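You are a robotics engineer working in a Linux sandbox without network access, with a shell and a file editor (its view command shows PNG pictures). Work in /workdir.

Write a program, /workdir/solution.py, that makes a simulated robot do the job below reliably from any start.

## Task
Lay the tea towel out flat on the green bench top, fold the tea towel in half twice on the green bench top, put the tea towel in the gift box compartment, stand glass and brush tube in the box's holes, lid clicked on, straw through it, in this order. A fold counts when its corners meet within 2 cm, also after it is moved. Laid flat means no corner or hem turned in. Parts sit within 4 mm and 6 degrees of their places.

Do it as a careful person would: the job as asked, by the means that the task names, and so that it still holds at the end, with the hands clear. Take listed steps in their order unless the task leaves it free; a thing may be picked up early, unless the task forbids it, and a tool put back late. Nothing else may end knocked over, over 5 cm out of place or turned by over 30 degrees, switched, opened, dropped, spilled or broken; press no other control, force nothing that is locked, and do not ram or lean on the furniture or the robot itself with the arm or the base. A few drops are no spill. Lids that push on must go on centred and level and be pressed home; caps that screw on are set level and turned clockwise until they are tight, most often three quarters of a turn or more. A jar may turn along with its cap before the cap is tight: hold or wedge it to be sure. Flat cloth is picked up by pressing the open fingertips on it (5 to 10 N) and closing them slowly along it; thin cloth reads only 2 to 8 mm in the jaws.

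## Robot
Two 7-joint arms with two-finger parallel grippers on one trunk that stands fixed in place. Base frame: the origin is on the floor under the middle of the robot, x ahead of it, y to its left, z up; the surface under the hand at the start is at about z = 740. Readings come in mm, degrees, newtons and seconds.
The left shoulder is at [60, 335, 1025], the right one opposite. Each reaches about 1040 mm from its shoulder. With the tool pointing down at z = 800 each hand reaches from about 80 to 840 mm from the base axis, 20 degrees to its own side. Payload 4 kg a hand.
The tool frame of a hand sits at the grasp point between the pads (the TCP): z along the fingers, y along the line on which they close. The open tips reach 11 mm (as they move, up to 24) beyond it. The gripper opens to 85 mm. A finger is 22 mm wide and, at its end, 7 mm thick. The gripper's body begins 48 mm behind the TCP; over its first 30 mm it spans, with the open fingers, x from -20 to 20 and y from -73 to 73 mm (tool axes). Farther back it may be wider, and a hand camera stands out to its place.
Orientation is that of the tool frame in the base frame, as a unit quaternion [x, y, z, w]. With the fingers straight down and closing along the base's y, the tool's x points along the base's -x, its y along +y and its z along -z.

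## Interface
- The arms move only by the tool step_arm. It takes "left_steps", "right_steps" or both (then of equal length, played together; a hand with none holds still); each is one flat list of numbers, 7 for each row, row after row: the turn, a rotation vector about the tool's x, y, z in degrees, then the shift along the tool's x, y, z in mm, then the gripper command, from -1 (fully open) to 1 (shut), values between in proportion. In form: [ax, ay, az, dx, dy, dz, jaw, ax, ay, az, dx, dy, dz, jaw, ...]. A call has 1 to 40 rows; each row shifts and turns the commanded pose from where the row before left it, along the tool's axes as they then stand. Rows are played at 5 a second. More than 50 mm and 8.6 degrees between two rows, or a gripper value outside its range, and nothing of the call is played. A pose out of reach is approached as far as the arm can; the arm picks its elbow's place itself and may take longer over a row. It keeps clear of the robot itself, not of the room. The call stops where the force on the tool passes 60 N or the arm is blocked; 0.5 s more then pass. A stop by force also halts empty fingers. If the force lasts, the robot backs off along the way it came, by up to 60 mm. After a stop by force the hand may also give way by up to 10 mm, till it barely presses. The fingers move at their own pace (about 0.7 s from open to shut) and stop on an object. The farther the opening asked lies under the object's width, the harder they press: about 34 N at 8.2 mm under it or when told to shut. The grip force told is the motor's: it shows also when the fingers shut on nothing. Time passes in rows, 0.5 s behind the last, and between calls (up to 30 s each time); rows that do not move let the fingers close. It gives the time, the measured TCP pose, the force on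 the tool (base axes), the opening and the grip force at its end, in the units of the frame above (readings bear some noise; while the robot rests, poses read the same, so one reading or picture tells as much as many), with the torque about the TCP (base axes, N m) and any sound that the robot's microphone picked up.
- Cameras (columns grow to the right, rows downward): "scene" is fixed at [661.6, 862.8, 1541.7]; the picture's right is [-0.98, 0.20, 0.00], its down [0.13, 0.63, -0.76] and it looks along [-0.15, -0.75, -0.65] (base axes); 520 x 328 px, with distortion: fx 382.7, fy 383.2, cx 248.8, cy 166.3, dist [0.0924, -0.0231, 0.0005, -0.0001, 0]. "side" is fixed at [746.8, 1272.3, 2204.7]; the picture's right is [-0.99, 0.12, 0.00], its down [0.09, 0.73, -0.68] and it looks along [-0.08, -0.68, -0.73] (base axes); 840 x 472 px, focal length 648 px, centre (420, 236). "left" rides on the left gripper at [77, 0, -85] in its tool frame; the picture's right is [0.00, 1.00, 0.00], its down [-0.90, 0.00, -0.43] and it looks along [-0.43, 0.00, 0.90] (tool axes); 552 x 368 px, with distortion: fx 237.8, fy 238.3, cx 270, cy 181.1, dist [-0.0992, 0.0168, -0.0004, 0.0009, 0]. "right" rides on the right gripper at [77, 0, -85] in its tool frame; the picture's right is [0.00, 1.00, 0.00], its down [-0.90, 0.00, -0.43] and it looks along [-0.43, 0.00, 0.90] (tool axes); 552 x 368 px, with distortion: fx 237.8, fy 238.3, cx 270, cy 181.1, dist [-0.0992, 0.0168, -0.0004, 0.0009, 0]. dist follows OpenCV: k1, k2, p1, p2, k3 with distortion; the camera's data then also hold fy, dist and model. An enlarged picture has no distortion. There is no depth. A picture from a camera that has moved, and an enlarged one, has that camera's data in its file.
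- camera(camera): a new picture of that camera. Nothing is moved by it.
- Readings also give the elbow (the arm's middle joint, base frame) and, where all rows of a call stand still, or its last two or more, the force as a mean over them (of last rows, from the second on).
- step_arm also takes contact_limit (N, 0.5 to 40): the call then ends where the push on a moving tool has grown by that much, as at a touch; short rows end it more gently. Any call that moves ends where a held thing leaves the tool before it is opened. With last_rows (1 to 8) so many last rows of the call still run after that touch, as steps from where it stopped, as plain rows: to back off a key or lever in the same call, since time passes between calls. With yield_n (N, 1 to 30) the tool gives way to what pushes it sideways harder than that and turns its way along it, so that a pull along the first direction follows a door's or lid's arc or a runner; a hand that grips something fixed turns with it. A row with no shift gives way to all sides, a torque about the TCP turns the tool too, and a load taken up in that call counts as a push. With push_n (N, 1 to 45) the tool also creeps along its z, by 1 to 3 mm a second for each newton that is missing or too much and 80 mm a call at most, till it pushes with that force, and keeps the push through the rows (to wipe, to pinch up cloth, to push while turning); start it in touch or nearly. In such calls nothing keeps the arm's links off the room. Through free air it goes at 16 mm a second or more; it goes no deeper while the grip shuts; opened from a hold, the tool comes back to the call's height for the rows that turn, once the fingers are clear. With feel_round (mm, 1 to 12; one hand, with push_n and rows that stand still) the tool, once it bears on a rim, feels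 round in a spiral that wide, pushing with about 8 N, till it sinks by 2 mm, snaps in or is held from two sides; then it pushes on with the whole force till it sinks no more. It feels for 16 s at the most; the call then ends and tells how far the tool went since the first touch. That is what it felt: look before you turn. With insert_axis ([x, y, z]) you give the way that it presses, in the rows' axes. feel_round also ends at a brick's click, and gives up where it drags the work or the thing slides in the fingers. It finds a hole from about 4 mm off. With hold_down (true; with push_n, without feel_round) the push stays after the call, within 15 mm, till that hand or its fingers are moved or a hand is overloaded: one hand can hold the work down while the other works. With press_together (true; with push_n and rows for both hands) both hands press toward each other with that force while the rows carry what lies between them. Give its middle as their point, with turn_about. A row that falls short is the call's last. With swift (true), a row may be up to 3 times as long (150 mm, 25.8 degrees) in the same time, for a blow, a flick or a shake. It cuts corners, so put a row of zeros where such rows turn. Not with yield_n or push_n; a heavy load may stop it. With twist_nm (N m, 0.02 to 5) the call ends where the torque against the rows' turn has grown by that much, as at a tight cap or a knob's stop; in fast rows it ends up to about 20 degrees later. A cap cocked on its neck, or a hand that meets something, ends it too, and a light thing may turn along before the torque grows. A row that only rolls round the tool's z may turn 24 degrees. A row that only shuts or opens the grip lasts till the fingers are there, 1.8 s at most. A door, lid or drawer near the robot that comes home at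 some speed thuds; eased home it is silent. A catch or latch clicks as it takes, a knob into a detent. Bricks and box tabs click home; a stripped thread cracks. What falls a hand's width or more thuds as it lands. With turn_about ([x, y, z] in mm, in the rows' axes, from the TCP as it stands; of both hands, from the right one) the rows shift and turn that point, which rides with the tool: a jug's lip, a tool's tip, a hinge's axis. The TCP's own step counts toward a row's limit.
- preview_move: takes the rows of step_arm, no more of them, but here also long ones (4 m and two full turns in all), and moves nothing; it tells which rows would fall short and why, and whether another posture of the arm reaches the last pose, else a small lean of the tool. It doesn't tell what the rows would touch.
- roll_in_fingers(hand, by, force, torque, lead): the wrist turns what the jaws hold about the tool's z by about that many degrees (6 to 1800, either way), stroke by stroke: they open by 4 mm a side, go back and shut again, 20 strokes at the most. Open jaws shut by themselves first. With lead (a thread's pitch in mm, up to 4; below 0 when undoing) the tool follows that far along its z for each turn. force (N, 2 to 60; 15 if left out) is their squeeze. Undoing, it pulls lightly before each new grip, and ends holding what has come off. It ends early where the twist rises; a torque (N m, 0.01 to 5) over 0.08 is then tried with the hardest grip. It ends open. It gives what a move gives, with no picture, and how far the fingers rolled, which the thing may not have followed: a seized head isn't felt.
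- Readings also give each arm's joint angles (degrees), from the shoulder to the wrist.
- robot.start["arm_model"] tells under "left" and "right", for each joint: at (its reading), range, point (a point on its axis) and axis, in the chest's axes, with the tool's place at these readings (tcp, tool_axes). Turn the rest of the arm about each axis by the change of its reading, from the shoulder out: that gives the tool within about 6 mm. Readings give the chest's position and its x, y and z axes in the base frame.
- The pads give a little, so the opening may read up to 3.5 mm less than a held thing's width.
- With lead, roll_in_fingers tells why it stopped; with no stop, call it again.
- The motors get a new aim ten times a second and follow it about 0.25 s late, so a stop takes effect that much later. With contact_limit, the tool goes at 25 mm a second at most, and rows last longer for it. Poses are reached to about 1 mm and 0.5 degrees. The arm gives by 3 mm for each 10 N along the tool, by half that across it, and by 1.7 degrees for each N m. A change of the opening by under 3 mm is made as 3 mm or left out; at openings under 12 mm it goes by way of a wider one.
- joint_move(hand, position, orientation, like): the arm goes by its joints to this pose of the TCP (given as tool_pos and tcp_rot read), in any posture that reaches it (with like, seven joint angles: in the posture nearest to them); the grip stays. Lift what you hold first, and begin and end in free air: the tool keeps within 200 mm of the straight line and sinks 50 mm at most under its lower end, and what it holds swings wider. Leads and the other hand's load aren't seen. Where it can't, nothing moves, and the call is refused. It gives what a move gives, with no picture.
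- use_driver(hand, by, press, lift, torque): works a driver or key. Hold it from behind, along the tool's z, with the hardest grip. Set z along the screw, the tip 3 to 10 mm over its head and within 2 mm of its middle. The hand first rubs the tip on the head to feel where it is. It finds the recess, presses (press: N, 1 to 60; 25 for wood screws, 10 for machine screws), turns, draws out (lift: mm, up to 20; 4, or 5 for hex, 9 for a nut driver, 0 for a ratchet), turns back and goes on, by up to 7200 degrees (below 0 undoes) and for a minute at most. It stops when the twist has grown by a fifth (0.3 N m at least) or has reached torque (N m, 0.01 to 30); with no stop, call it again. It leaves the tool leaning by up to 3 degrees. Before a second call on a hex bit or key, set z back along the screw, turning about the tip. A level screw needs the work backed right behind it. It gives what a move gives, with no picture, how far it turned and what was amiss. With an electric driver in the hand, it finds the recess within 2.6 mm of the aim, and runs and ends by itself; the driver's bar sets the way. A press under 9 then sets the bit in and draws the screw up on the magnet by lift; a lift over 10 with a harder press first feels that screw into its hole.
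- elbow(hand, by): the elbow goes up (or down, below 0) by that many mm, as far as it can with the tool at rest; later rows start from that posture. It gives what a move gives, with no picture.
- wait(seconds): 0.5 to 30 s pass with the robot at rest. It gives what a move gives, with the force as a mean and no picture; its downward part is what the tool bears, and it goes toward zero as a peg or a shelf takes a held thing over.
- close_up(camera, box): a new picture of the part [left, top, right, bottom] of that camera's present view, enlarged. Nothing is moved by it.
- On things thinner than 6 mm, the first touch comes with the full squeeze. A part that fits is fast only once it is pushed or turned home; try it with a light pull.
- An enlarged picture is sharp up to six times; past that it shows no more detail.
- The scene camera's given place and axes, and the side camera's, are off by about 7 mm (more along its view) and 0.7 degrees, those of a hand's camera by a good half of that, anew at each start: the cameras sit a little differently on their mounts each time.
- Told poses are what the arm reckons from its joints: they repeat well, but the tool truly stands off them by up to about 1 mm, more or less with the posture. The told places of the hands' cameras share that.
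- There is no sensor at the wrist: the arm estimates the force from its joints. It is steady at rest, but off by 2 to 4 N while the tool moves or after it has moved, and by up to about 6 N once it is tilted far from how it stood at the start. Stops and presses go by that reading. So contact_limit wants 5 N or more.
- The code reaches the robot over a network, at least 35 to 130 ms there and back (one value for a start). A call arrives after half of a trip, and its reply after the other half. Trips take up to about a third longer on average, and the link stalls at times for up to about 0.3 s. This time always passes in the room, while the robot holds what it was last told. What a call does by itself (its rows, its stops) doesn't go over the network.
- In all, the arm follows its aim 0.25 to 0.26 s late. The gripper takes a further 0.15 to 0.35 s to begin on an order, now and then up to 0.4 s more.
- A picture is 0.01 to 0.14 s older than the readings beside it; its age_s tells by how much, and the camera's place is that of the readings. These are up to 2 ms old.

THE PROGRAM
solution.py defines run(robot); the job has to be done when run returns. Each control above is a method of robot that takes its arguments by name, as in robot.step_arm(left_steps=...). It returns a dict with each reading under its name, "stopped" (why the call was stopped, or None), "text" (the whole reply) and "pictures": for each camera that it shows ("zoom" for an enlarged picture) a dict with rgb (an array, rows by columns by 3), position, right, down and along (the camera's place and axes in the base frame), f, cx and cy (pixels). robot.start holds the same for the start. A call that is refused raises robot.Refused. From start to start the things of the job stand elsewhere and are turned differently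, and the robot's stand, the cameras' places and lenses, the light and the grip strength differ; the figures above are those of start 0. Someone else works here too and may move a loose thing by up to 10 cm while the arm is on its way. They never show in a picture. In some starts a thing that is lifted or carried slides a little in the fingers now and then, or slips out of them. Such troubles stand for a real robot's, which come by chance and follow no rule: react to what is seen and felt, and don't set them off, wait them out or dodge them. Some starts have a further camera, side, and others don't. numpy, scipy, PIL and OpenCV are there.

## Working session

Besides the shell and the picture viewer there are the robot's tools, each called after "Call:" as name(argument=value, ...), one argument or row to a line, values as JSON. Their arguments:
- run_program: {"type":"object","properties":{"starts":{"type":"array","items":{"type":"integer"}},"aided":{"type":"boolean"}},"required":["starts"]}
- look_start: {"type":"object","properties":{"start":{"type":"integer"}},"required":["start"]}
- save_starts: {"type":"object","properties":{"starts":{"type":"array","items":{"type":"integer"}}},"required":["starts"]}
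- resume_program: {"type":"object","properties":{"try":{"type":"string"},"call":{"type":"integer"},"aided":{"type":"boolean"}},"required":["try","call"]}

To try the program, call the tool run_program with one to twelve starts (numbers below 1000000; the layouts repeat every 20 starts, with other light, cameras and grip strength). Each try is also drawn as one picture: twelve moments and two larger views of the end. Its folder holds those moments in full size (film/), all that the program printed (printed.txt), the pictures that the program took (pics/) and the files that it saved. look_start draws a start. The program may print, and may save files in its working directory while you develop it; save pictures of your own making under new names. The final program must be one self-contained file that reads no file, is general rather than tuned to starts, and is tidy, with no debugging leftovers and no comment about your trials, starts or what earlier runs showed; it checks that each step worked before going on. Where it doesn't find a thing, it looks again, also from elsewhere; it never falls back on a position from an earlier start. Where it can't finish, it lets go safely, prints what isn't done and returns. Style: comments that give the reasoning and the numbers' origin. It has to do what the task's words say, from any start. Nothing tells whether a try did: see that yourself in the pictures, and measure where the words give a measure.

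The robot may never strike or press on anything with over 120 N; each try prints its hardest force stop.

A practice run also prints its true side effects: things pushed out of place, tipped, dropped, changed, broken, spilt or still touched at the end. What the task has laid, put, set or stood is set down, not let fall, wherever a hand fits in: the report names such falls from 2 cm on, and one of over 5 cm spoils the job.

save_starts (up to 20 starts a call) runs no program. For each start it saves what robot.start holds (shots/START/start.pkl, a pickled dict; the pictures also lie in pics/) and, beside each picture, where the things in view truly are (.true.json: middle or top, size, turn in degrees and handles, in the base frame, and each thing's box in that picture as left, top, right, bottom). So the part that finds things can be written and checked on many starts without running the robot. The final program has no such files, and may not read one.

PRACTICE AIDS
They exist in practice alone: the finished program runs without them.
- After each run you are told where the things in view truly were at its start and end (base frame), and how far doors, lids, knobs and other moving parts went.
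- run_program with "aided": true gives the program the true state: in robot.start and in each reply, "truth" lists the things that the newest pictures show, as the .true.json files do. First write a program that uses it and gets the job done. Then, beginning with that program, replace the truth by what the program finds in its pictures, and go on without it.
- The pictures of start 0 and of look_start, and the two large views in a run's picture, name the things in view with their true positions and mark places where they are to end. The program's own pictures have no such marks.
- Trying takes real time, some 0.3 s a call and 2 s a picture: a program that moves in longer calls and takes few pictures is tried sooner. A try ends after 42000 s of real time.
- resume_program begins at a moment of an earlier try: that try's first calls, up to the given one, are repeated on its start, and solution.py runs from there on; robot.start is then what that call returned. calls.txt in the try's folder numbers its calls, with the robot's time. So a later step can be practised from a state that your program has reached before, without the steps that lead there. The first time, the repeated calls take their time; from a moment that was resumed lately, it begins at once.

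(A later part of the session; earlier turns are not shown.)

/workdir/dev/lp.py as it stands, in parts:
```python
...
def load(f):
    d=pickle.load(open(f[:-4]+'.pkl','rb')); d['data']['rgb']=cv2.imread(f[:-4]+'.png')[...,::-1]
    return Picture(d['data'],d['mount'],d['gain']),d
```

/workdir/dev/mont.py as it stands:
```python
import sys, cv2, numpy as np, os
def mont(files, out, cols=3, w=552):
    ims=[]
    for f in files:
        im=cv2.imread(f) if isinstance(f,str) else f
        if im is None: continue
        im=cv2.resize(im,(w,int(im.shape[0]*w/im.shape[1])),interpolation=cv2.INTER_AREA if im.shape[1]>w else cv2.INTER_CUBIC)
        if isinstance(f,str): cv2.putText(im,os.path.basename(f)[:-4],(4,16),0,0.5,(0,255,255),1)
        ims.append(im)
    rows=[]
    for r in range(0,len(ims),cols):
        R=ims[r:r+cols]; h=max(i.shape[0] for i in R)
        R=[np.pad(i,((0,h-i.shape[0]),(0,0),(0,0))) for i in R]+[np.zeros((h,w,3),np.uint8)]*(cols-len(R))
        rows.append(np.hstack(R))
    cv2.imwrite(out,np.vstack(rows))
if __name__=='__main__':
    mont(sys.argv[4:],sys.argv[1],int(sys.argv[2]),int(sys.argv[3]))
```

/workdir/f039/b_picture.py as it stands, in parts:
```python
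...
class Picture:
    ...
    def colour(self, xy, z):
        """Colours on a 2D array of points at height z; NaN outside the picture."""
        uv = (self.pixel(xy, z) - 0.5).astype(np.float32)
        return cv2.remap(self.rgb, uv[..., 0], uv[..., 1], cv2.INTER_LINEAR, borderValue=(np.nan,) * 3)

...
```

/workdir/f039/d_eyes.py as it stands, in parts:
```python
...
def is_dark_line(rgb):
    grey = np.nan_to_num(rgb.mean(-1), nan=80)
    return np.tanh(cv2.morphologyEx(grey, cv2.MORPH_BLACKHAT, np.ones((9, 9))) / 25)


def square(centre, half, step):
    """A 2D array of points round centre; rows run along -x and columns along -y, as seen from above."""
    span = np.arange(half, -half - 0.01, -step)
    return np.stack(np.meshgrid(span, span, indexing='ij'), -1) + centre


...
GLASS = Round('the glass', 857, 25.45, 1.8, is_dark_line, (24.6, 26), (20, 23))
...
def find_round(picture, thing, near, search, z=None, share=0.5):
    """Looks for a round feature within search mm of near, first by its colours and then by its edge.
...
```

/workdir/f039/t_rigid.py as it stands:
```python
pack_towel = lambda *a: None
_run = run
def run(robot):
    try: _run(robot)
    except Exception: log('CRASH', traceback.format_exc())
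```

```bash
cd /workdir; cat runs/041_start602/log.txt | head -60; ls runs/041_start602; for s in 604 612 613; do echo == $s; grep -E '^(pick|set|  SWING|CHECK|FINAL|DONE|LOST|CRASH|FAILED)' runs/041_start$s/log.txt; done
```

```text
INJECT {'the straw': array([0.46956197, 3.99753494])}
survey box [649.7, 94.8] 43.0 tray [303.3, 28.7] -93.2 true [[649.0, 102.0, 43.0]]
calib left [-2.78, 1.39, 1.84, 0.07, 0.27] 9 worst 3.9 [[0.3, -2.4], [0.8, -0.3], [0.1, -1.2]]
calib left [-3.05, 1.95, 1.55, 0.02, 0.2] 8 worst 0.4 [[0.2, -2.4], [0.6, -1.0], [-0.0, -1.2]]
calib right [2.99, -0.98, 3.23, -0.26, 0.11] 9 worst 0.5 [[1.0, 0.3], [1.0, 0.7], [0.7, 0.7]]
TOWEL DONE 34.8 real 133
survey box [648.2, 100.8] 43.2 tray [302.5, 33.0] -92.6 true [[649.0, 102.0, 43.0], [304.0, 17.0, -93.0]]
LOST Traceback (most recent call last):
  File "solution.py", line 1657, in run
    glass = stand(arms, eyes, GLASS_PART, tray, box.big)
  File "solution.py", line 1566, in stand
    grip = pick(arms, eyes, part, lies, tray.axis)
  File "solution.py", line 1407, in pick
    near = look_down(arms, eyes, part.top, near, way).xy
           ~~~~~~~~~^^^^^^^^^^^^^^^^^^^^^^^^^^^^^^^^^
  File "solution.py", line 1401, in look_down
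    raise Failed(thing.name + ' was not found')
<run_path>.Failed: the glass was not found

calls.txt
film
film.png
log.txt
pics
printed.txt
s01_survey.pkl
s01_survey.png
s02_insert.pkl
s02_insert.png
s03_calib.pkl
s03_calib.png
s04_calib.pkl
s04_calib.png
s05_calib.pkl
s05_calib.png
s06_calib.pkl
s06_calib.png
s07_calib.pkl
s07_calib.png
s08_calib.pkl
s08_calib.png
s09_survey.pkl
s09_survey.png
s10_insert.pkl
s10_insert.png
s11_down.pkl
s11_down.png
s12_down.pkl
s12_down.png
s13_down.pkl
s13_down.png
s14_down.pkl
s14_down.png
s15_down.pkl
s15_down.png
solution.py
== 604
pick the glass [366.2, -46.0] [0.2, 0.8, 858.1] [[366.0, -47.0]]
set the glass [515.0, 102.0] moved [0.1, -0.3] z 767.8 [-37, 46, -67, 105, 29, 42, 43]
CHECK the glass [0.5, 1.2] 856.8 [([515.0, 102.0, 800.0], 0)]
pick the brush tube [363.7, -171.3] [0.4, 0.0, 859.9] [[364.0, -173.0]]
set the brush tube [591.0, 129.2] moved [1.2, 0.4] z 762.5 [-32, 44, -67, 79, 21, 64, 51]
  SWING 0.5 0
CHECK the brush tube [0.9, -0.0] 857.2 [([591.0, 128.0, 800.0], 0)]
pick the lid [368.3, 36.3] [0.0, 0.4, 763.6] [[368.0, 35.0]]
set the lid [516.0, 102.7] moved [0.5, -0.5] z 857.2 [-35, 45, -63, 105, 26, 40, 46]
CHECK the lid [0.1, 0.1] 866.8 [([516.0, 102.0, 857.0], 0)]
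CHECK the lid [0.5, -0.3] 866.5 [([516.0, 101.0, 857.0], 0)]
pick the straw [365.1, -115.8] [-0.4, 1.3, 911.7] [[365.0, -117.0]]
set the straw [516.7, 102.7] moved [0.1, 0.2] z 866.0 [-38, 33, -69, 90, 11, 61, 53]
CHECK straw 0.0 [([516.0, 102.0, 826.0], 0)]
DONE 161.5 real 750
FINAL 276
== 612
pick the glass [297.3, -73.7] [-0.4, 0.8, 858.1] [[297.0, -73.0]]
set the glass [433.6, 64.8] moved [0.2, -0.1] z 767.4 [-37, 42, -73, 119, 35, 34, 28]
CHECK the glass [1.2, 0.0] 857.2 [([434.0, 66.0, 800.0], 0)]
pick the brush tube [302.0, -199.7] [0.1, 0.8, 856.8] [[302.0, -199.0]]
set the brush tube [509.8, 89.2] moved [0.8, 0.1] z 763.7 [-37, 40, -77, 94, 24, 58, 39]
  SWING 3.5 0
CHECK the brush tube [1.0, 1.6] 855.7 [([511.0, 92.0, 800.0], 0)]
pick the lid [293.6, 8.5] [0.0, 0.0, 763.0] [[293.0, 9.0]]
set the lid [435.3, 65.2] moved [0.6, 0.4] z 857.3 [-34, 39, -67, 118, 29, 31, 33]
CHECK the lid [-0.2, 0.0] 866.3 [([435.0, 66.0, 857.0], 0)]
CHECK the lid [0.4, 0.3] 865.2 [([435.0, 66.0, 855.0], 0)]
pick the straw [300.1, -143.2] [-0.1, 1.3, 911.4] [[300.0, -142.0]]
set the straw [435.3, 65.4] moved [-0.1, -0.1] z 864.4 [-46, 27, -81, 103, 8, 55, 46]
CHECK straw 0.0 [([434.0, 65.0, 827.0], 1)]
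DONE 216.3 real 1113
FINAL 266
== 613
pick the glass [313.4, 23.4] [-0.0, 0.3, 857.7] [[313.0, 25.0]]
set the glass [511.0, 183.2] moved [0.2, -0.0] z 767.1 [-51, 60, -85, 104, 46, 57, 36]
CHECK the glass [-0.9, 1.1] 856.8 [([510.0, 185.0, 800.0], 0)]
pick the brush tube [317.1, -102.6] [-0.1, 0.1, 859.0] [[316.0, -101.0]]
set the brush tube [588.8, 163.5] moved [0.9, 0.2] z 762.2 [-39, 55, -86, 79, 39, 73, 41]
  SWING -0.5 0
CHECK the brush tube [-0.9, -0.8] 856.9 [([588.0, 164.0, 800.0], 0)]
pick the lid [311.9, 105.7] [-0.4, -0.4, 762.4] [[311.0, 107.0]]
set the lid [510.2, 183.4] moved [0.1, -1.0] z 856.8 [-51, 59, -83, 105, 46, 55, 37]
CHECK the lid [-0.2, 0.2] 866.0 [([510.0, 185.0, 857.0], 0)]
CHECK the lid [0.7, -0.3] 866.3 [([510.0, 184.0, 857.0], 0)]
pick the straw [315.2, -46.7] [-0.2, 0.9, 913.2] [[315.0, -45.0]]
set the straw [511.1, 183.5] moved [0.4, 0.2] z 865.4 [-53, 52, -97, 91, 36, 74, 38]
CHECK straw 0.0 [([509.0, 185.0, 826.0], 0)]
DONE 166.8 real 745
FINAL 269
```

```bash
cd /workdir; cat f/h_rigid.py
```

```text
# ---------------------------------------------------------------- glass, tube, lid and straw
# The left hand takes every part leaned by CAMERA_TILT. That adds 130 mm to its reach, and its camera
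# looks straight down on the part in the jaws and on the place ahead. In the tray the fingers point
# from the lid's end to the tube's, which keeps the hand's body off the tall straw. The parts are
# round, so the hand may turn about the vertical on the way.

# top: the feature on its top; tall and wide: its size; home: its usual place along the tray. The
# jaws come with the opening gap and take it depth below its top, ahead mm beyond the TCP. Its foot
# is carried at the height travels, enters the feature place and comes to rest at the height rests.
Part = namedtuple('Part', 'top tall wide home gap depth ahead travels place rests')
GLASS_STANDING = GLASS._replace(z=FLOOR + 112)
LID_ON = LID._replace(z=GLASS_STANDING.z + 9)
GLASS_PART = Part(GLASS, 112, 56, -18, 80, 30, 0, 820, BIG_HOLE, FLOOR)  # taken under its shoulder
TUBE_PART = Part(TUBE, 112, 21, 108, 42, 16, 0, 915, SMALL_HOLE, FLOOR)  # travels over the straw
LID_PART = Part(LID, 17, 55, -100, 68, 6, 15.5, 885, GLASS_STANDING, GLASS_STANDING.z - 8)  # by the pads' ends
STRAW_PART = Part(STRAW, 155, 8, 52, 30, 7, 0, 893, LID_ON, FLOOR + 5)  # little of it stands out of the lid


def leaned(point, way, opening=KEEP, more=0):
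    return np.array([*point, 180 + heading(way), *((CAMERA_TILT + more) * way), opening])


def way_at(xy):
    """The way for the fingers to point at a place in the box: to the right as in the tray, which keeps the
    wrist from folding over the shoulder, and only as far outward as the reach at the straw's height asks."""
    outward = heading(xy - SHOULDER['left'][:2])
    for angle in np.linspace(min(outward, -80), outward, 20):
        if length([*xy, 1045] - WRIST_BACK * finger_axis(CAMERA_TILT * toward(angle)) - SHOULDER['left']) < 660:
            break
    return toward(angle)


def gripped(arms, part):
    return abs(arms.opening('left') - part.wide + 1) < 3.5  # the pads give a little


def look_down(arms, eyes, thing, near, way):
    """Looks at a feature from close above; if it is not there, searches as far round as it may have been moved."""
    low = max(thing.z + 165, 1030)
    for height, reach in ((low, 45), (1130, 150), (low, 45), (1200, 220), (low, 45)):
        aim = view_aim(near - 12 * way, height, 180 + heading(way), opening=KEEP)
        arms.move(left=[arms.shifted('left', dz=max(0, 940 - arms.aim['left'][2])), np.r_[aim[:2], max(aim[2], 940), aim[3:]], aim])
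        CFG['tag'] = 'down'  #DBG
        sight = find_round(eyes.close(near, thing.z, reach + thing.radius), thing, near, reach)
        if sight and height == low:
            return sight
        near = sight.xy if sight else near
    raise Failed(thing.name + ' was not found')


def pick(arms, eyes, part, near, way):
    """Takes a part with the fingers pointing along way and lifts it straight out. Gives the aim it was taken at."""
    for _ in range(4):
        near = look_down(arms, eyes, part.top, near, way).xy
        grip = leaned([*near, part.top.z - part.depth] - part.ahead * finger_axis(CAMERA_TILT * way), way, part.gap)
        over = grip + [0, 0, part.depth + 32, 0, 0, 0, 0]
        arms.move(left=over, speed=30)
        CFG['tag'] = 'over'  #DBG
        sight = find_round(eyes.close(near, part.top.z, 20 + part.top.radius), part.top, near, 4, share=0.45)
        log('pick', part.top.name, near, sight and np.r_[sight.xy - near, sight.z], [t['centre'][:2] for n, t in eyes.fresh.items() if n.split()[-1] == part.top.name.split()[-1]])  #DBG
        if not sight or length(sight.xy - near) > 3:
            continue  # moved since the look
        if not arms.move(left=grip, speed=8, contact_limit=10, may_stop=True):
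            arms.move(left=arms.shifted('left', opening=0), rest=2)
            log('  grip', arms.opening('left'), arms.state['left_grasp_force'], arms.force('left'), [int(q) for q in arms.state['left_joint angles']])  #DBG
            if gripped(arms, part):
                lift = part.travels - (part.top.z - part.tall)
                arms.move(left=[arms.shifted('left', dz=30), arms.shifted('left', dz=lift)], speed=[12, 35])
                if gripped(arms, part):
                    return grip
                log('  SLIPPED in lift')  #DBG
        arms.move(left=[arms.shifted('left', opening=part.gap), raised('left', over, arms.aim['left'][2])], speed=20)
    raise Failed(part.top.name + ' could not be gripped')


def foot_in_hand(arms, eyes, part):
    """Where the middle of the held part's foot is, from the TCP."""
    if not gripped(arms, part):
        raise Failed(part.top.name + ' slipped out of the fingers')
    tcp = arms.position('left')
    top = tcp + part.ahead * finger_axis(arms.aim['left'][4:6]) + [0, 0, part.depth]
    CFG['tag'] = 'hand'  #DBG
    if part is STRAW_PART: eyes.close(top[:2], top[2], 40); log('  straw', [(np.array(t['centre']) - top + [0, 0, part.tall / 2], t['tilt']) for n, t in eyes.fresh.items() if n.split()[-1] == 'straw'])  #DBG
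    if part is not STRAW_PART:  # its dark bore does not show between the dark fingers
        picture = eyes.close(top[:2], top[2], 22 + part.top.radius)
        for z in top[2] - np.array([0, 5, 10, 16]):
            sight = find_round(picture, part.top, top[:2], 12, z, share=0.4)
            if sight:
                true_z = z if part is TUBE_PART else sight.z  # the cap is too small to tell its distance
                seen = np.array([*picture.place(picture.pixel(sight.xy, z), true_z), true_z])
                log('  in hand', seen - top, 'w', arms.opening('left'), [(np.round(np.array(t['centre']) - top + [0, 0, part.tall / 2], 1).tolist(), t['tilt']) for n, t in eyes.fresh.items() if n.split()[-1] == part.top.name.split()[-1]])  #DBG
                # This look is good to 3 mm and the grip to 1 mm: so it counts only if the part has slid.
                top = seen if length(seen - top) > 4 else top
                break
        else: log('  in hand: not seen')  #DBG
    return top - [0, 0, part.tall] - tcp


def tube_swing(arms, eyes, foot, way):
    """The tube is held by its cap and may swing in the jaws. Over the brown insert, the front edge of
    its green foot tells by how many degrees it hangs back."""
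    point, ahead = arms.position('left') + foot, np.arange(-12, 26, 0.5)
    strip = point[:2] + ahead[:, None, None] * way + np.array([-2, 0, 2])[:, None] * left_of(way)
    CFG['tag'] = 'foot'  #DBG
    green = is_green(eyes.close(point[:2], point[2], 35).colour(strip, point[2]).mean(1))
    back = TUBE.radius - max(ahead[green], default=ahead[0])
    log('  SWING', back, eyes.fresh.get('green brush tube', {}).get('tilt'))  #DBG
    return np.degrees(back / -foot[2]) if abs(back) > 2 else 0  # the look is good to 1 mm


def sinks(arms, part, foot):
    """Lowers the held part until it touches, and on if that was only a rub in the hole. Tells whether it
    has come down to its rest."""
    height, speed = part.place.z, 2 if part is STRAW_PART else 5  # a stop comes late, and a knock tilts the straw
    while True:
        arms.move(left=arms.shifted('left', dz=part.rests - 4 - foot[2] - arms.aim['left'][2]), speed=speed, contact_limit=8, may_stop=True)
        log('  lowered', arms.position('left') + foot, 'to', part.rests, arms.force('left'))  #DBG
        before, height = height, arms.position('left')[2] + foot[2]
        if not part.rests + 5 < height < before - 2:
            return height < min(part.rests + 15, (part.rests + part.place.z) / 2)


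# Steps of 4 mm, as the lid's bore takes the straw from 2.5 mm off; most of them along the fingers'
# way, in which the straw can tilt in the jaws.
HOPS = ((4, 0), (-4, 0), (2, 3.5), (-2, -3.5), (-2, 3.5), (2, -3.5), (8, 0), (-8, 0),
        (6, 3.5), (-6, -3.5), (-6, 3.5), (6, -3.5), (12, 0), (-12, 0))


def finds_way_in(arms, part, foot, near, way, spiral):
    """For a part that has landed beside its hole. The thin straw would stick on the lid and tilt if it
    were slid, so it is set down step by step; the others are felt in."""
    if part is not STRAW_PART:
        down = arms.rotation('left').inv().apply([0, 0, -1]).tolist()
        arms.move(left=arms.shifted('left'), rest=2, push_n=10, feel_round=spiral, insert_axis=down, may_stop=True)
        log('  felt', arms.position('left') + foot - [*near, 0], arms.force('left'))  #DBG
        return sinks(arms, part, foot)
    for hop in HOPS:
        clear = max(arms.position('left')[2] + foot[2], part.place.z) + 6
        aim = leaned([*(near + turned(hop, heading(way))), clear] - foot, way)
        arms.move(left=[arms.lifted('left', aim[2]), aim], speed=6)
        if sinks(arms, part, foot):
            return True
    return False


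def set_in(arms, eyes, part, near):
    """Carries the held part to its place, lowers it in until it rests and lets go. Gives the place."""
    place = part.place
    for attempt in range(3):
        way = way_at(near)
        height = part.travels + part.tall - part.depth
        for search in (25, 150):
            # From this far back the held part does not hide the place.
            arms.move(left=leaned([*(near - (42 + place.radius) * way), height], way), speed=35)
            CFG['tag'] = 'place'  #DBG
            sight = find_round(eyes.close(near, place.z, search + place.radius), place, near, search)
            if sight:
                break
            height += 50
        if not sight:
            raise Failed(place.name + ' was not found')
        log('set', part.top.name, sight.xy, 'moved', sight.xy - near, 'z', sight.z, [int(q) for q in arms.state['left_joint angles']])  #DBG
        moved, near = length(sight.xy - near), sight.xy
        if moved > 25:
            continue  # look at it squarely first
        foot = foot_in_hand(arms, eyes, part)
        at = lambda z, more=0: leaned([*near, z] - foot, way, more=more)
        arms.move(left=[at(part.travels), at(place.z + 20)], speed=30)
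        foot = foot_in_hand(arms, eyes, part)
        swing = tube_swing(arms, eyes, foot, way) if part is TUBE_PART else 0
        foot = foot + [*turned(CFG.get('inject', {}).get(part.top.name, [0, 0]), heading(way)), 0]  #DBG
        arms.move(left=at(place.z + 16, swing), speed=10)
        if sinks(arms, part, foot) or finds_way_in(arms, part, foot, near, way, 4 + 3 * attempt):
            arms.move(left=[arms.shifted('left', opening=part.gap), arms.shifted('left', dz=part.depth + 45)], speed=15)
            return near
        arms.move(left=arms.shifted('left', dz=part.travels + part.tall - part.depth - arms.aim['left'][2]), speed=20)
    raise Failed(part.top.name + ' did not go into its place')


def put_back(arms, part, grip):
    """Returns the held part to where it was taken with this aim."""
    high = part.travels + part.tall - part.depth + 20
    at = lambda z: np.r_[grip[:2], z, grip[3:6], KEEP]
    arms.move(left=[arms.lifted('left', high), at(high), at(grip[2] + 40)], speed=30)
    arms.move(left=at(grip[2]), speed=5, contact_limit=8, may_stop=True)
    arms.move(left=[arms.shifted('left', opening=part.gap), arms.shifted('left', dz=120)], speed=20)


def check_standing(arms, eyes, part, place):
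    """Looks whether a part stands at its place, and gives where it is seen."""
    top = part.top._replace(z=part.rests + part.tall)
    if part is STRAW_PART:
        # Seen from aside, the straw's grey top stands against the orange lid, clear of the bore.
        arms.move(left=view_aim(place - 50 * way_at(place), top.z + 175, 180 + heading(way_at(place))))
        CFG['tag'] = 'straw'  #DBG
        orange = is_orange(eyes.close(place, top.z, 40).colour(square(place, 2, 0.5), top.z)).mean()
        log('CHECK straw', orange, [(t['centre'], t['tilt']) for n, t in eyes.fresh.items() if n.split()[-1] == 'straw'])  #DBG
        if orange > 0.7:
            raise Failed('the straw does not stand in the lid')
        return place
    sight = look_down(arms, eyes, top, place, way_at(place))
    log('CHECK', part.top.name, sight.xy - place, sight.z, [(t['centre'], t['tilt']) for n, t in eyes.fresh.items() if n.split()[-1] == part.top.name.split()[-1]])  #DBG
    # The light box may have slid along as a part was felt in. On the insert, a part would stand 26 mm higher.
    if length(sight.xy - place) > (8 if part is LID_PART else 25) or (part is not TUBE_PART and sight.z > top.z + 8):
        raise Failed(top.name + ' does not stand in its place')
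    return sight.xy


def stand(arms, eyes, part, tray, near):
    """Takes a part from the tray to its place near a point, and gives where it stands."""
    lies = tray.centre + part.home * tray.axis
    for _ in range(3):
        grip = pick(arms, eyes, part, lies, tray.axis)
        arms.lost_at = lies = grip[:2]
        try:
            place = set_in(arms, eyes, part, near)
        except Failed as error:
            log('  SET FAILED', error, arms.lost_at)  #DBG
            trouble = error
            if gripped(arms, part):
                put_back(arms, part, grip)
                continue
            # It has slipped out: either into its place, or it is taken again where it fell.
            arms.move(left=[arms.shifted('left', dz=60), arms.shifted('left', dz=60, opening=part.gap)])
            lies, place = arms.lost_at, near
            if length(lies - near) > 25:
                continue
        return check_standing(arms, eyes, part, place)
    raise trouble


def snapped(arms):
    return 'snap' in arms.heard or 'click' in arms.heard


def press_lid(arms, xy):
    """Presses the lid with both fingertips, one on each side of its bore, until it clicks."""
    way = unit(xy - SHOULDER['left'][:2])
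    lean = lean_to_reach('left', np.array([*xy, LID_ON.z + 50]), reach=650)
    # If the hand leans, the tips' lowest edges go on the lid's diameter, so that it is pressed level.
    sine = np.sin(np.radians(length(lean)))
    edge = tip_length(26) * finger_axis(lean) - (10 * np.array([*way, sine]) if sine > 0.02 else 0)
    at = lambda z: [*([*xy, z] - edge), 180 + heading(way), *lean, 26]
    arms.move(left=[at(LID_ON.z + 45), at(LID_ON.z + 14)], speed=25)
    arms.move(left=at(LID_ON.z - 5), speed=3, contact_limit=6, may_stop=True)
    log('  touch', arms.position('left') + edge - [*xy, 0], arms.force('left'), lean)  #DBG
    down = arms.rotation('left').inv().apply([0, 0, -1]).tolist()
    for force in (15, 25, 35, 45):
        arms.move(left=arms.shifted('left'), rest=8, push_n=force, insert_axis=down, may_stop=True)
        log('  press', force, arms.position('left') + edge - [*xy, 0], arms.force('left'))  #DBG
        if snapped(arms):
            break
    arms.move(left=at(LID_ON.z + 50), speed=20)


def click_lid_on(arms, eyes, tray, glass):
    """Gives the lid's place. It is pressed home even if it has clicked as it was set on."""
    arms.heard = ''
    lid = stand(arms, eyes, LID_PART, tray, glass)
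    for _ in range(3):
        press_lid(arms, lid)
        lid = check_standing(arms, eyes, LID_PART, lid)
        log('LID', snapped(arms), eyes.fresh.get('dark gift lid', {}).get('foot_top_z'))  #DBG
        if snapped(arms):
            return lid
    raise Failed('the lid did not click on')
```

```bash
cd /workdir; cat f/d_eyes.py; cat f/i_job.py; cat f/t_rigid.py; cat f/t_run.py
```

```text
# ---------------------------------------------------------------- finding things
# Pictures are balanced so that the bench has this colour; the classes are then told by the ratios
# red/green and blue/green: bench 0.75 and 0.91, insert 1.2 and 0.74, lid 1.42 and 0.68, tray 0.68 and 1.55.

BENCH_COLOUR = np.array([78., 104., 95.])


def ratios(rgb):
    green = np.maximum(rgb[..., 1], 1)
    return rgb[..., 0] / green, rgb[..., 2] / green, green


def is_green(rgb):
    r, b, g = ratios(rgb)
    return (r < 0.86) & (b < 1.15) & (g > 25)


def is_white(rgb):
    r, b, g = ratios(rgb)
    return (abs(r - 1) < 0.12) & (abs(b - 1) < 0.13) & (g > 95)


def is_brown(rgb):
    r, b, g = ratios(rgb)
    return (r > 1.08) & (r < 1.33) & (b < 0.85) & (g > 55)


def is_orange(rgb):
    r, b, g = ratios(rgb)
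    return (r > 1.28) & (b < 0.82) & (g > 35)


def is_blue(rgb):
    r, b, g = ratios(rgb)
    return (b > 1.25) & (r < 0.85) & (g > 25)


def is_dark(rgb):
    return np.nan_to_num(rgb.max(-1), nan=255) < 55


def is_dark_line(rgb):
    grey = np.nan_to_num(rgb.mean(-1), nan=80)
    return np.tanh(cv2.morphologyEx(grey, cv2.MORPH_BLACKHAT, np.ones((9, 9))) / 25)


def square(centre, half, step):
    """A 2D array of points round centre; rows run along -x and columns along -y, as seen from above."""
    span = np.arange(half, -half - 0.01, -step)
    return np.stack(np.meshgrid(span, span, indexing='ij'), -1) + centre


def blobs(mask, grid):
    """The points of each connected patch, the largest first."""
    count, labels, stats, _ = cv2.connectedComponentsWithStats(mask.astype(np.uint8))
    return [grid[labels == i] for i in 1 + np.argsort(-stats[1:, cv2.CC_STAT_AREA])[:8]]


def rectangle(points):
    """Centre, long axis, length and width of the smallest rectangle round the points."""
    centre, (a, b), angle = cv2.minAreaRect(points.astype(np.float32))
    return np.array(centre), toward(angle if a >= b else angle + 90), max(a, b), min(a, b)


def gap(points, corners):
    """How far each point lies outside the rectangle with these corners."""
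    centre, axis, long, wide = rectangle(corners)
    return np.linalg.norm(np.maximum(abs((points - centre) @ np.c_[axis, left_of(axis)]) - [long / 2, wide / 2], 0), axis=1)


# A round feature: its height and radius (as triangulated from the hand cameras), the width of its
# line if it shows as one, its colour class, and the radii between which that class holds and fails.
Round = namedtuple('Round', 'name z radius line colour holds fails')
BIG_HOLE = Round("the glass's hole", 770, 29.5, 0, is_brown, (31, 34), (0, 18))
SMALL_HOLE = Round("the tube's hole", 770, 11.5, 0, is_brown, (13, 20), (0, 10))
GLASS = Round('the glass', 857, 25.45, 1.8, is_dark_line, (24.6, 26), (20, 23))
TUBE = Round('the brush tube', 857, 10.5, 0, is_white, (0, 9), (13, 18))
LID = Round('the lid', 762, 27.5, 0, is_orange, (8, 25), (30, 35))
STRAW = Round('the straw', 900, 3.15, 0, is_dark, (0, 2.4), (3.4, 6))

Sight = namedtuple('Sight', 'xy z pixels')


def find_round(picture, thing, near, search, z=None, share=0.5):
    """Looks for a round feature within search mm of near, first by its colours and then by its edge.
    Gives its centre at the expected height, and the height that its apparent size tells; or None."""
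    z = thing.z if z is None else z
    step = float(np.clip(thing.radius / 8, 0.4, 0.6 if thing.line else 1.5))
    outer = max(thing.holds[1], thing.fails[1])
    grid = square(near, search + outer, step)
    radii = np.linalg.norm(square(0, step * np.ceil(outer / step), step), axis=-1)
    holds, fails = [(radii >= low) & (radii <= high) for low, high in (thing.holds, thing.fails)]
    match = cv2.filter2D(thing.colour(picture.colour(grid, z)).astype(np.float32), -1,
                         holds / holds.sum() - fails / fails.sum(), borderType=cv2.BORDER_CONSTANT)
    match[np.linalg.norm(grid - near, axis=-1) > search] = 0
    for _ in range(3):
        guess = grid.reshape(-1, 2)[match.argmax()]
        if match.max() < 0.15:
            break
        centre, seen, radius, points = picture.circle(guess, z, thing.radius, min(5, thing.radius * 0.6), thing.line)
        if CFG.get('verbose'): log('    round', thing.name, 'match', round(float(match.max()), 2), guess, centre, 'seen', round(seen, 2), 'r', round(radius, 2))  #DBG
        if seen >= share and abs(radius - thing.radius) < 0.6 + 0.03 * thing.radius:
            above = picture.position[2]
            return Sight(centre, above - (above - z) * thing.radius / radius, picture.pixel(points, z))
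        match[np.linalg.norm(grid - guess, axis=-1) < 6] = 0
    return None


class Eyes:
    """The hand cameras, with their mounts and colour balance as learnt."""

    def __init__(self, arms):
        self.arms = arms
        self.mount = {hand: np.zeros(6) for hand in HANDS}
        self.gain = {hand: np.ones(3) for hand in HANDS}
        self.truth = {}  #DBG

    def _picture(self, hand, reply):
        data = next(iter(reply['pictures'].values()))
        rgb = data['rgb'][::3, ::3].astype(float)
        bench = rgb[is_green(rgb * self.gain[hand]) & (rgb[..., 1] > 45)]
        if len(bench) > rgb[..., 0].size / 10:
            self.gain[hand] = BENCH_COLOUR / np.median(bench, axis=0)
        NSHOT[0] += 1; self.truth.update({t['name']: t for t in reply.get('truth', [])}); self.fresh = {t['name']: t for t in reply.get('truth', [])}  #DBG
        tag = CFG.pop('tag', ''); cv2.imwrite(f's{NSHOT[0]:02d}_{tag}.png', data['rgb'][..., ::-1])  #DBG
        pickle.dump(dict(data={k: v for k, v in data.items() if k != 'rgb'}, mount=self.mount[hand], gain=self.gain[hand], truth=self.fresh, hand=hand, aim=self.arms.aim, t=self.arms.state['time_s']), open(f's{NSHOT[0]:02d}_{tag}.pkl', 'wb'))  #DBG
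        return Picture(data, self.mount[hand], self.gain[hand])

    def wide(self, hand='left'):
        return self._picture(hand, self.arms.robot.camera(camera=hand))

    def ahead(self, hand='left'):
        """An enlarged picture of the part of the view that lies clear of the fingers."""
        return self._picture(hand, self.arms.robot.close_up(camera=hand, box=[85, 0, 465, 226]))

    def close(self, xy, z, half, hand='left'):
        """An enlarged picture that shows about half mm all round a point."""
        rotation = self.arms.rotation(hand)
        c, s = toward(CAMERA_TILT)
        axes = rotation.apply([[0, 1, 0], [-c, 0, -s], [-s, 0, c]])
        x, y, depth = axes @ (np.array([*xy, z]) - self.arms.position(hand) - rotation.apply(CAMERA))
        scale = 238 / max(depth, 30)  # the focal length in pixels, near enough to frame the picture
        size = int(np.clip(half * scale, 46, 183))
        u, v = int(np.clip(276 + x * scale, size, 551 - size)), int(np.clip(184 + y * scale, size, 367 - size))
        return self._picture(hand, self.arms.robot.close_up(camera=hand, box=[u - size, v - size, u + size, v + size]))

    def calibrate(self, hand, tray):
        """A camera sits up to 8 mm off its told place. Three views of the parts in the tray, from
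        different sides and heights, agree only with the true mount."""
        things, sights = (LID, TUBE, GLASS), []
        for yaw, height in ((90, 1090), (170, 1120), (250, 1075)):
            self.arms.move(**{hand: view_aim(tray + [20, 0], height, yaw if hand == 'left' else -yaw, tilt=14)})
            CFG['tag'] = 'calib'  #DBG
            picture = self.close(tray, 810, 175, hand)
            bare = {key: value for key, value in picture.data.items() if key != 'rgb'}
            sights += [(k, bare, sight) for k, thing in enumerate(things)
                       if (sight := find_round(picture, thing, tray, 160))]

        # The mount's roll only turns each picture about the tray, which these views hardly tell; it is left at 0.
        def misses(p):
            return [np.linalg.norm(Picture(bare, np.r_[p[:5], 0]).place(sight.pixels, things[k].z) - p[5 + 2 * k:7 + 2 * k], axis=1)
                    - things[k].radius for k, bare, sight in sights]

        first = {k: sight.xy for k, _, sight in sights}
        while len(sights) >= 6:
            # The priors are the stated spreads (4 mm, 0.4 degrees) against 0.5 mm for an edge point.
            fit = least_squares(lambda p: np.concatenate([p[:3] / 4, p[3:5] / 0.4, *misses(p)]),
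                                np.r_[np.zeros(5), np.ravel([first.get(k, tray) for k in range(3)])], loss='soft_l1', f_scale=0.6)
            errors = [np.sqrt(np.mean(miss ** 2)) for miss in misses(fit.x)]
            log('calib', hand, fit.x[:5].round(2).tolist(), len(sights), 'worst', round(max(errors), 2), [(fit.x[5 + 2 * k:7 + 2 * k] - self.truth[n]['centre'][:2]).round(1).tolist() for k, n in enumerate(('dark gift lid', 'green brush tube', 'gift glass')) if n in self.truth])  #DBG
            if max(errors) < 0.8:
                self.mount[hand] = np.r_[fit.x[:5], 0]
                return True
            del sights[np.argmax(errors)]  # such as one that the picture's border cut
        return False


# ---------------------------------------------------------------- the job

def prepare(arms, eyes):
    """Finds box and tray and learns both cameras' mounts, once more if something was moved meanwhile."""
    box, tray = survey(arms, eyes)
    for hand in HANDS:
        for attempt in range(3):
            if attempt:
                box, tray = survey(arms, eyes)
            if hand == 'right':
                arms.move(left=[420, 450, 1080, 180, 0, 0, 85])
            if eyes.calibrate(hand, tray.centre):
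                break
    arms.move(right=PARKED)
    return box, tray


def let_go(arms):
    """After a failure: sets down whatever a hand still holds, and lifts both hands clear."""
    for hand in HANDS:
        if arms.aim[hand][6] == 0 and arms.opening(hand) > 0.9:
            arms.move(speed=10, contact_limit=8, may_stop=True, **{hand: arms.shifted(hand, dz=BENCH + 25 - arms.aim[hand][2])})
        arms.move(speed=20, may_stop=True, **{hand: [arms.shifted(hand, opening=min(85, arms.opening(hand) + 25)), arms.lifted(hand, 1000)]})


def run(robot):
    arms = Arms(robot)
    eyes = Eyes(arms)
    todo = ['the towel, folded twice, in the box', 'the glass in its hole', 'the brush tube in its hole',
            'the lid on the glass', 'the straw through the lid']
    try:
        pack_towel(arms, eyes, *prepare(arms, eyes))
        log('TOWEL DONE', arms.state['time_s'], 'real', round(time.time() - T0))  #DBG
        todo.pop(0)
        box, tray = survey(arms, eyes)
        glass = stand(arms, eyes, GLASS_PART, tray, box.big)
        todo.pop(0)
        stand(arms, eyes, TUBE_PART, tray, box.small)
        todo.pop(0)
        lid = click_lid_on(arms, eyes, tray, glass)
        todo.pop(0)
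        stand(arms, eyes, STRAW_PART, tray, lid)
        print('The gift box is packed.')
        log('DONE', arms.state['time_s'], 'real', round(time.time() - T0)); CFG['tag'] = 'final'; arms.move(left=view_aim(box.compartment, 1200, 180)); eyes.wide(); c = np.array(eyes.fresh['tea towel']['own_corners']); log('FINAL', round(max(length(a - b) for a in c for b in c)))  #DBG
    except Exception as error:
        log('LOST', traceback.format_exc())  #DBG
        print('Stopped: %s. Not done: %s.' % (error, '; '.join(todo)))
        let_go(arms)
pack_towel = lambda *a: None
_run = run
def run(robot):
    rng = np.random.default_rng(int(abs(robot.start['left_tool_pos'][0] * 10 + robot.start['right_tool_pos'][2] * 10)))
    CFG['inject'] = {'the straw': rng.uniform(3.5, 5) * toward(rng.uniform(0, 360))}
    log('INJECT', CFG['inject'])
    try: _run(robot)
    except Exception: log('CRASH', traceback.format_exc())
PATIENCE = 1100
_run = run
def run(robot):
    try: _run(robot)
    except Exception: log('CRASH', traceback.format_exc())
```

```bash
cd /workdir; cat dev/lp.py; python3 dev/mont.py /tmp/m.png 3 460 runs/041_start602/s1[1-5]_down.png runs/041_start602/s09_survey.png; cat f/b_picture.py
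```

```text
import pickle,sys,glob
exec(''.join(open(f).read() for f in sorted(glob.glob('/workdir/f/[a-s]_*.py'))))
np.set_printoptions(suppress=True,precision=1,linewidth=200)
log=print
def load(f):
    d=pickle.load(open(f[:-4]+'.pkl','rb')); d['data']['rgb']=cv2.imread(f[:-4]+'.png')[...,::-1]
    return Picture(d['data'],d['mount'],d['gain']),d
# ---------------------------------------------------------------- pictures

class Picture:
    """One camera picture with its geometry. mount is the camera's shift (mm) and turn (degrees)
    against its told place, in its own axes."""

    def __init__(self, data, mount=np.zeros(6), gain=np.ones(3)):
        self.data = data
        self.rgb = data['rgb'].astype(np.float32) * np.float32(gain) if 'rgb' in data else None
        told = np.array([data['right'], data['down'], data['along']], float)
        self.position = np.array(data['position'], float) + mount[:3] @ told
        self.axes = Rotation.from_rotvec(mount[3:], degrees=True).as_matrix() @ told
        self.focal = np.array([data['f'], data.get('fy', data['f'])])
        self.centre = np.array([data['cx'], data['cy']])
        self.dist = np.array(data.get('dist', np.zeros(5)), float)

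    def _bend(self, q):
        k1, k2, p1, p2, _ = self.dist
        x, y = q[..., 0], q[..., 1]
        r2 = x * x + y * y
        g = 1 + k1 * r2 + k2 * r2 * r2
        return np.stack([x * g + 2 * p1 * x * y + p2 * (r2 + 2 * x * x),
                         y * g + p1 * (r2 + 2 * y * y) + 2 * p2 * x * y], -1)

    def pixel(self, xy, z):
        """Where points at height z show; points behind or far beside the view land off the picture."""
        xy = np.asarray(xy, float)
        d = (np.concatenate([xy, np.broadcast_to(z, xy.shape[:-1])[..., None]], -1) - self.position) @ self.axes.T
        q = np.clip(d[..., :2] / np.maximum(d[..., 2:], 1e-3), -3, 3)
        return self.centre + self.focal * self._bend(q)

    def place(self, pixel, z):
        """The points at height z that show at these pixels."""
        seen = (np.asarray(pixel, float) - self.centre) / self.focal
        q = seen
        for _ in range(8):
            q = q + seen - self._bend(q)
        ray = q @ self.axes[:2] + self.axes[2]
        return self.position[:2] + ray[..., :2] * ((z - self.position[2]) / ray[..., 2:])

    def colour(self, xy, z):
        """Colours on a 2D array of points at height z; NaN outside the picture."""
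        uv = (self.pixel(xy, z) - 0.5).astype(np.float32)
        return cv2.remap(self.rgb, uv[..., 0], uv[..., 1], cv2.INTER_LINEAR, borderValue=(np.nan,) * 3)

    def circle(self, near, z, radius, search, line=0.0):
        """Finds a level circle within search mm of near: an edge, or a dark line that many mm wide.
        Gives its centre, the share of its round that was seen, its radius and the points seen."""
        step = max(0.25, (self.position[2] - z) / self.focal[0] / 2)
        smooth = max(2 * step, 0.6)

        def strength(centres, radii, angles):
            rays = toward(angles)[:, None, :]
            at = lambda more: self.colour((centres[:, None, None, :] + rays * (radii + more)[:, None])
                                          .reshape(len(centres), -1, 2), z)
            if line:
                inside = (at(-line / 3) + at(0) + at(line / 3)) / 3
                s = (np.minimum(at(-line - smooth / 2), at(line + smooth / 2)) - inside).mean(-1)
            else:
                s = np.linalg.norm(at(smooth) - at(-smooth), axis=-1)
            return np.nan_to_num(s).clip(0).reshape(len(centres), len(angles), len(radii))

        # The votes saturate, so that a whole faint circle beats a part of a strong one.
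        span = np.arange(-search, search + 0.01, smooth)
        grid = np.stack(np.meshgrid(span, span), -1).reshape(-1, 2)[:32000] + near
        votes = np.tanh(strength(grid, np.array([radius]), np.arange(0, 360, 10.)) / 25).mean((1, 2))
        centre, size = grid[np.argmax(votes)], radius
        angles = np.arange(0, 360, 5.)
        for band in (2.5 * smooth, 2 * smooth):
            radii = size + np.linspace(-band, band, 21)
            s = strength(centre[None], radii, angles)[0]
            top = s.argmax(1)
            good = (s.max(1) > 10) & (top > 0) & (top < 20)
            if good.sum() < 15:
                return centre, 0.0, size, None
            weight = (s - 0.7 * s.max(1, keepdims=True)).clip(0) * (abs(np.arange(21) - top[:, None]) < 6) + 1e-9
            points = (centre + toward(angles) * (weight @ radii / weight.sum(1))[:, None])[good]
            miss = lambda p: np.linalg.norm(points - p[:2], axis=1) - p[2]
            fit = least_squares(lambda p: np.r_[miss(p), 0.5 * (p[2] - radius)], [*centre, size],
                                loss='cauchy', f_scale=0.3 * smooth).x
            centre, size = fit[:2], fit[2]
        on = abs(miss(fit)) < 0.8 * smooth
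        return centre, on.sum() / len(angles), size, points[on]
```

View /tmp/m.png

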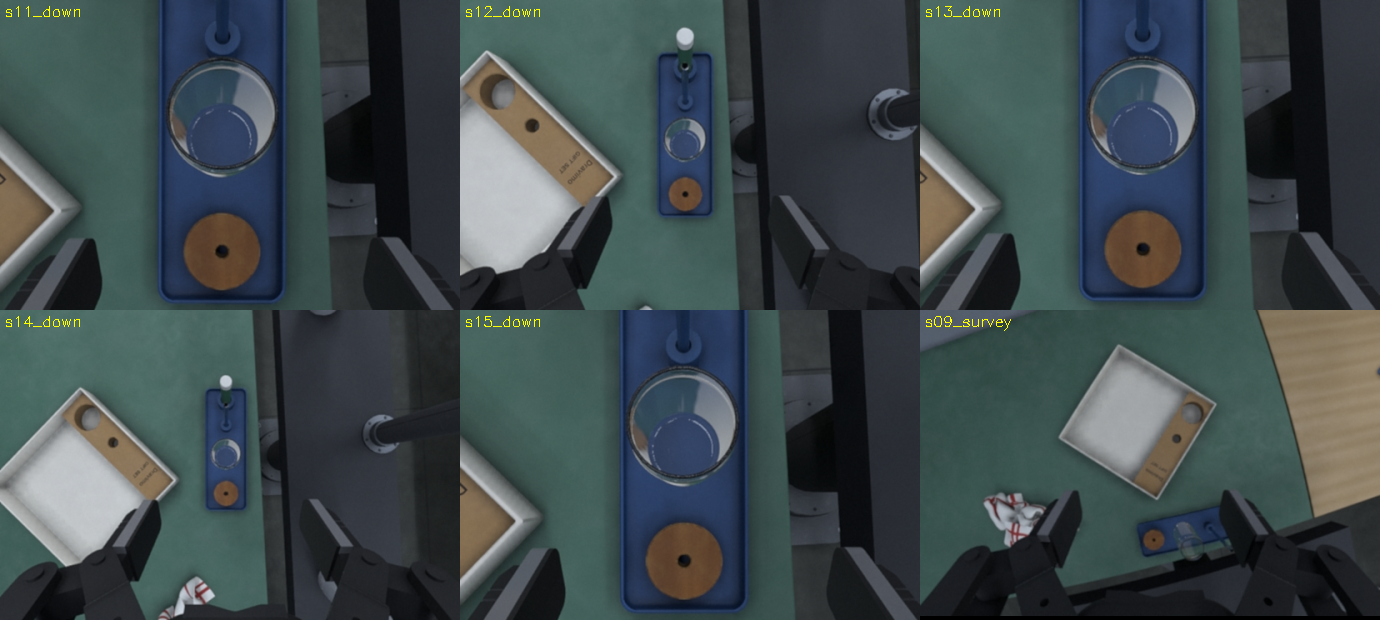

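```bash
cd /workdir; cat > /tmp/t.py <<'E'
exec(open('dev/lp.py').read())
CFG['verbose']=1
for n,reach in ((11,45),(12,150),(13,45),(14,220),(15,45)):
    p,d=load(f'runs/041_start602/s{n}_down.png')
    print(n,d['truth'].get('gift glass',{}).get('centre'),p.position,d['gain'])
    print(find_round(p,GLASS,np.array([303.3,51.]),reach) is not None)
p,d=load('runs/041_start602/s15_down.png')
g=square(np.array([305,35.]),40,0.2); im=np.nan_to_num(p.colour(g,857))
l=is_dark_line(p.colour(square(np.array([305,35.]),40,0.6),857))
cv2.imwrite('/tmp/m.png',np.hstack([im[...,::-1].clip(0,255), cv2.resize(np.dstack([l*255]*3),(401,401))]))
E
python3 /tmp/t.py
```

```text
11 [305.0, 35.0, 801.0] [ 307.3   64.8 1028.6] [1.2 1.2 1.1]
    round the glass match 0.58 [305.3  33.2] [305.3  33.4] seen 0.49 r 25.12
    round the glass match 0.16 [305.9  83.6] [306.7  83.7] seen 0.0 r 25.5
    round the glass match 0.16 [305.3  70.4] [305.7  71.4] seen 0.0 r 25.45
False
12 [305.0, 35.0, 801.0] [ 306.8   63.7 1128.6] [1.1 1.  1. ]
    round the glass match 0.23 [305.3  33.2] [305.1  33.2] seen 0.21 r 25.6
    round the glass match 0.17 [302.3 102.2] [302.4 101.6] seen 0.15 r 25.34
    round the glass match 0.16 [422.3  65.6] [422.4  64.7] seen 0.0 r 25.45
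False
13 [305.0, 35.0, 801.0] [ 306.9   63.3 1028.6] [1.1 1.1 1.1]
    round the glass match 0.58 [305.3  33.8] [305.2  33.5] seen 0.44 r 25.16
False
14 [305.0, 35.0, 801.0] [ 306.3   62.8 1199. ] [1.1 1.  1. ]
False
15 [305.0, 35.0, 801.0] [ 305.9   65.  1028.4] [1.2 1.2 1.1]
    round the glass match 0.57 [305.9  33.2] [306.3  33. ] seen 0.46 r 25.5
    round the glass match 0.16 [305.9  83.6] [306.5  83.3] seen 0.11 r 25.5
    round the glass match 0.15 [305.3  71. ] [305.7  71.4] seen 0.0 r 25.45
False[ WARN:0@0.749] global loadsave.cpp:1063 imwrite_ Unsupported depth image for selected encoder is fallbacked to CV_8U.
```

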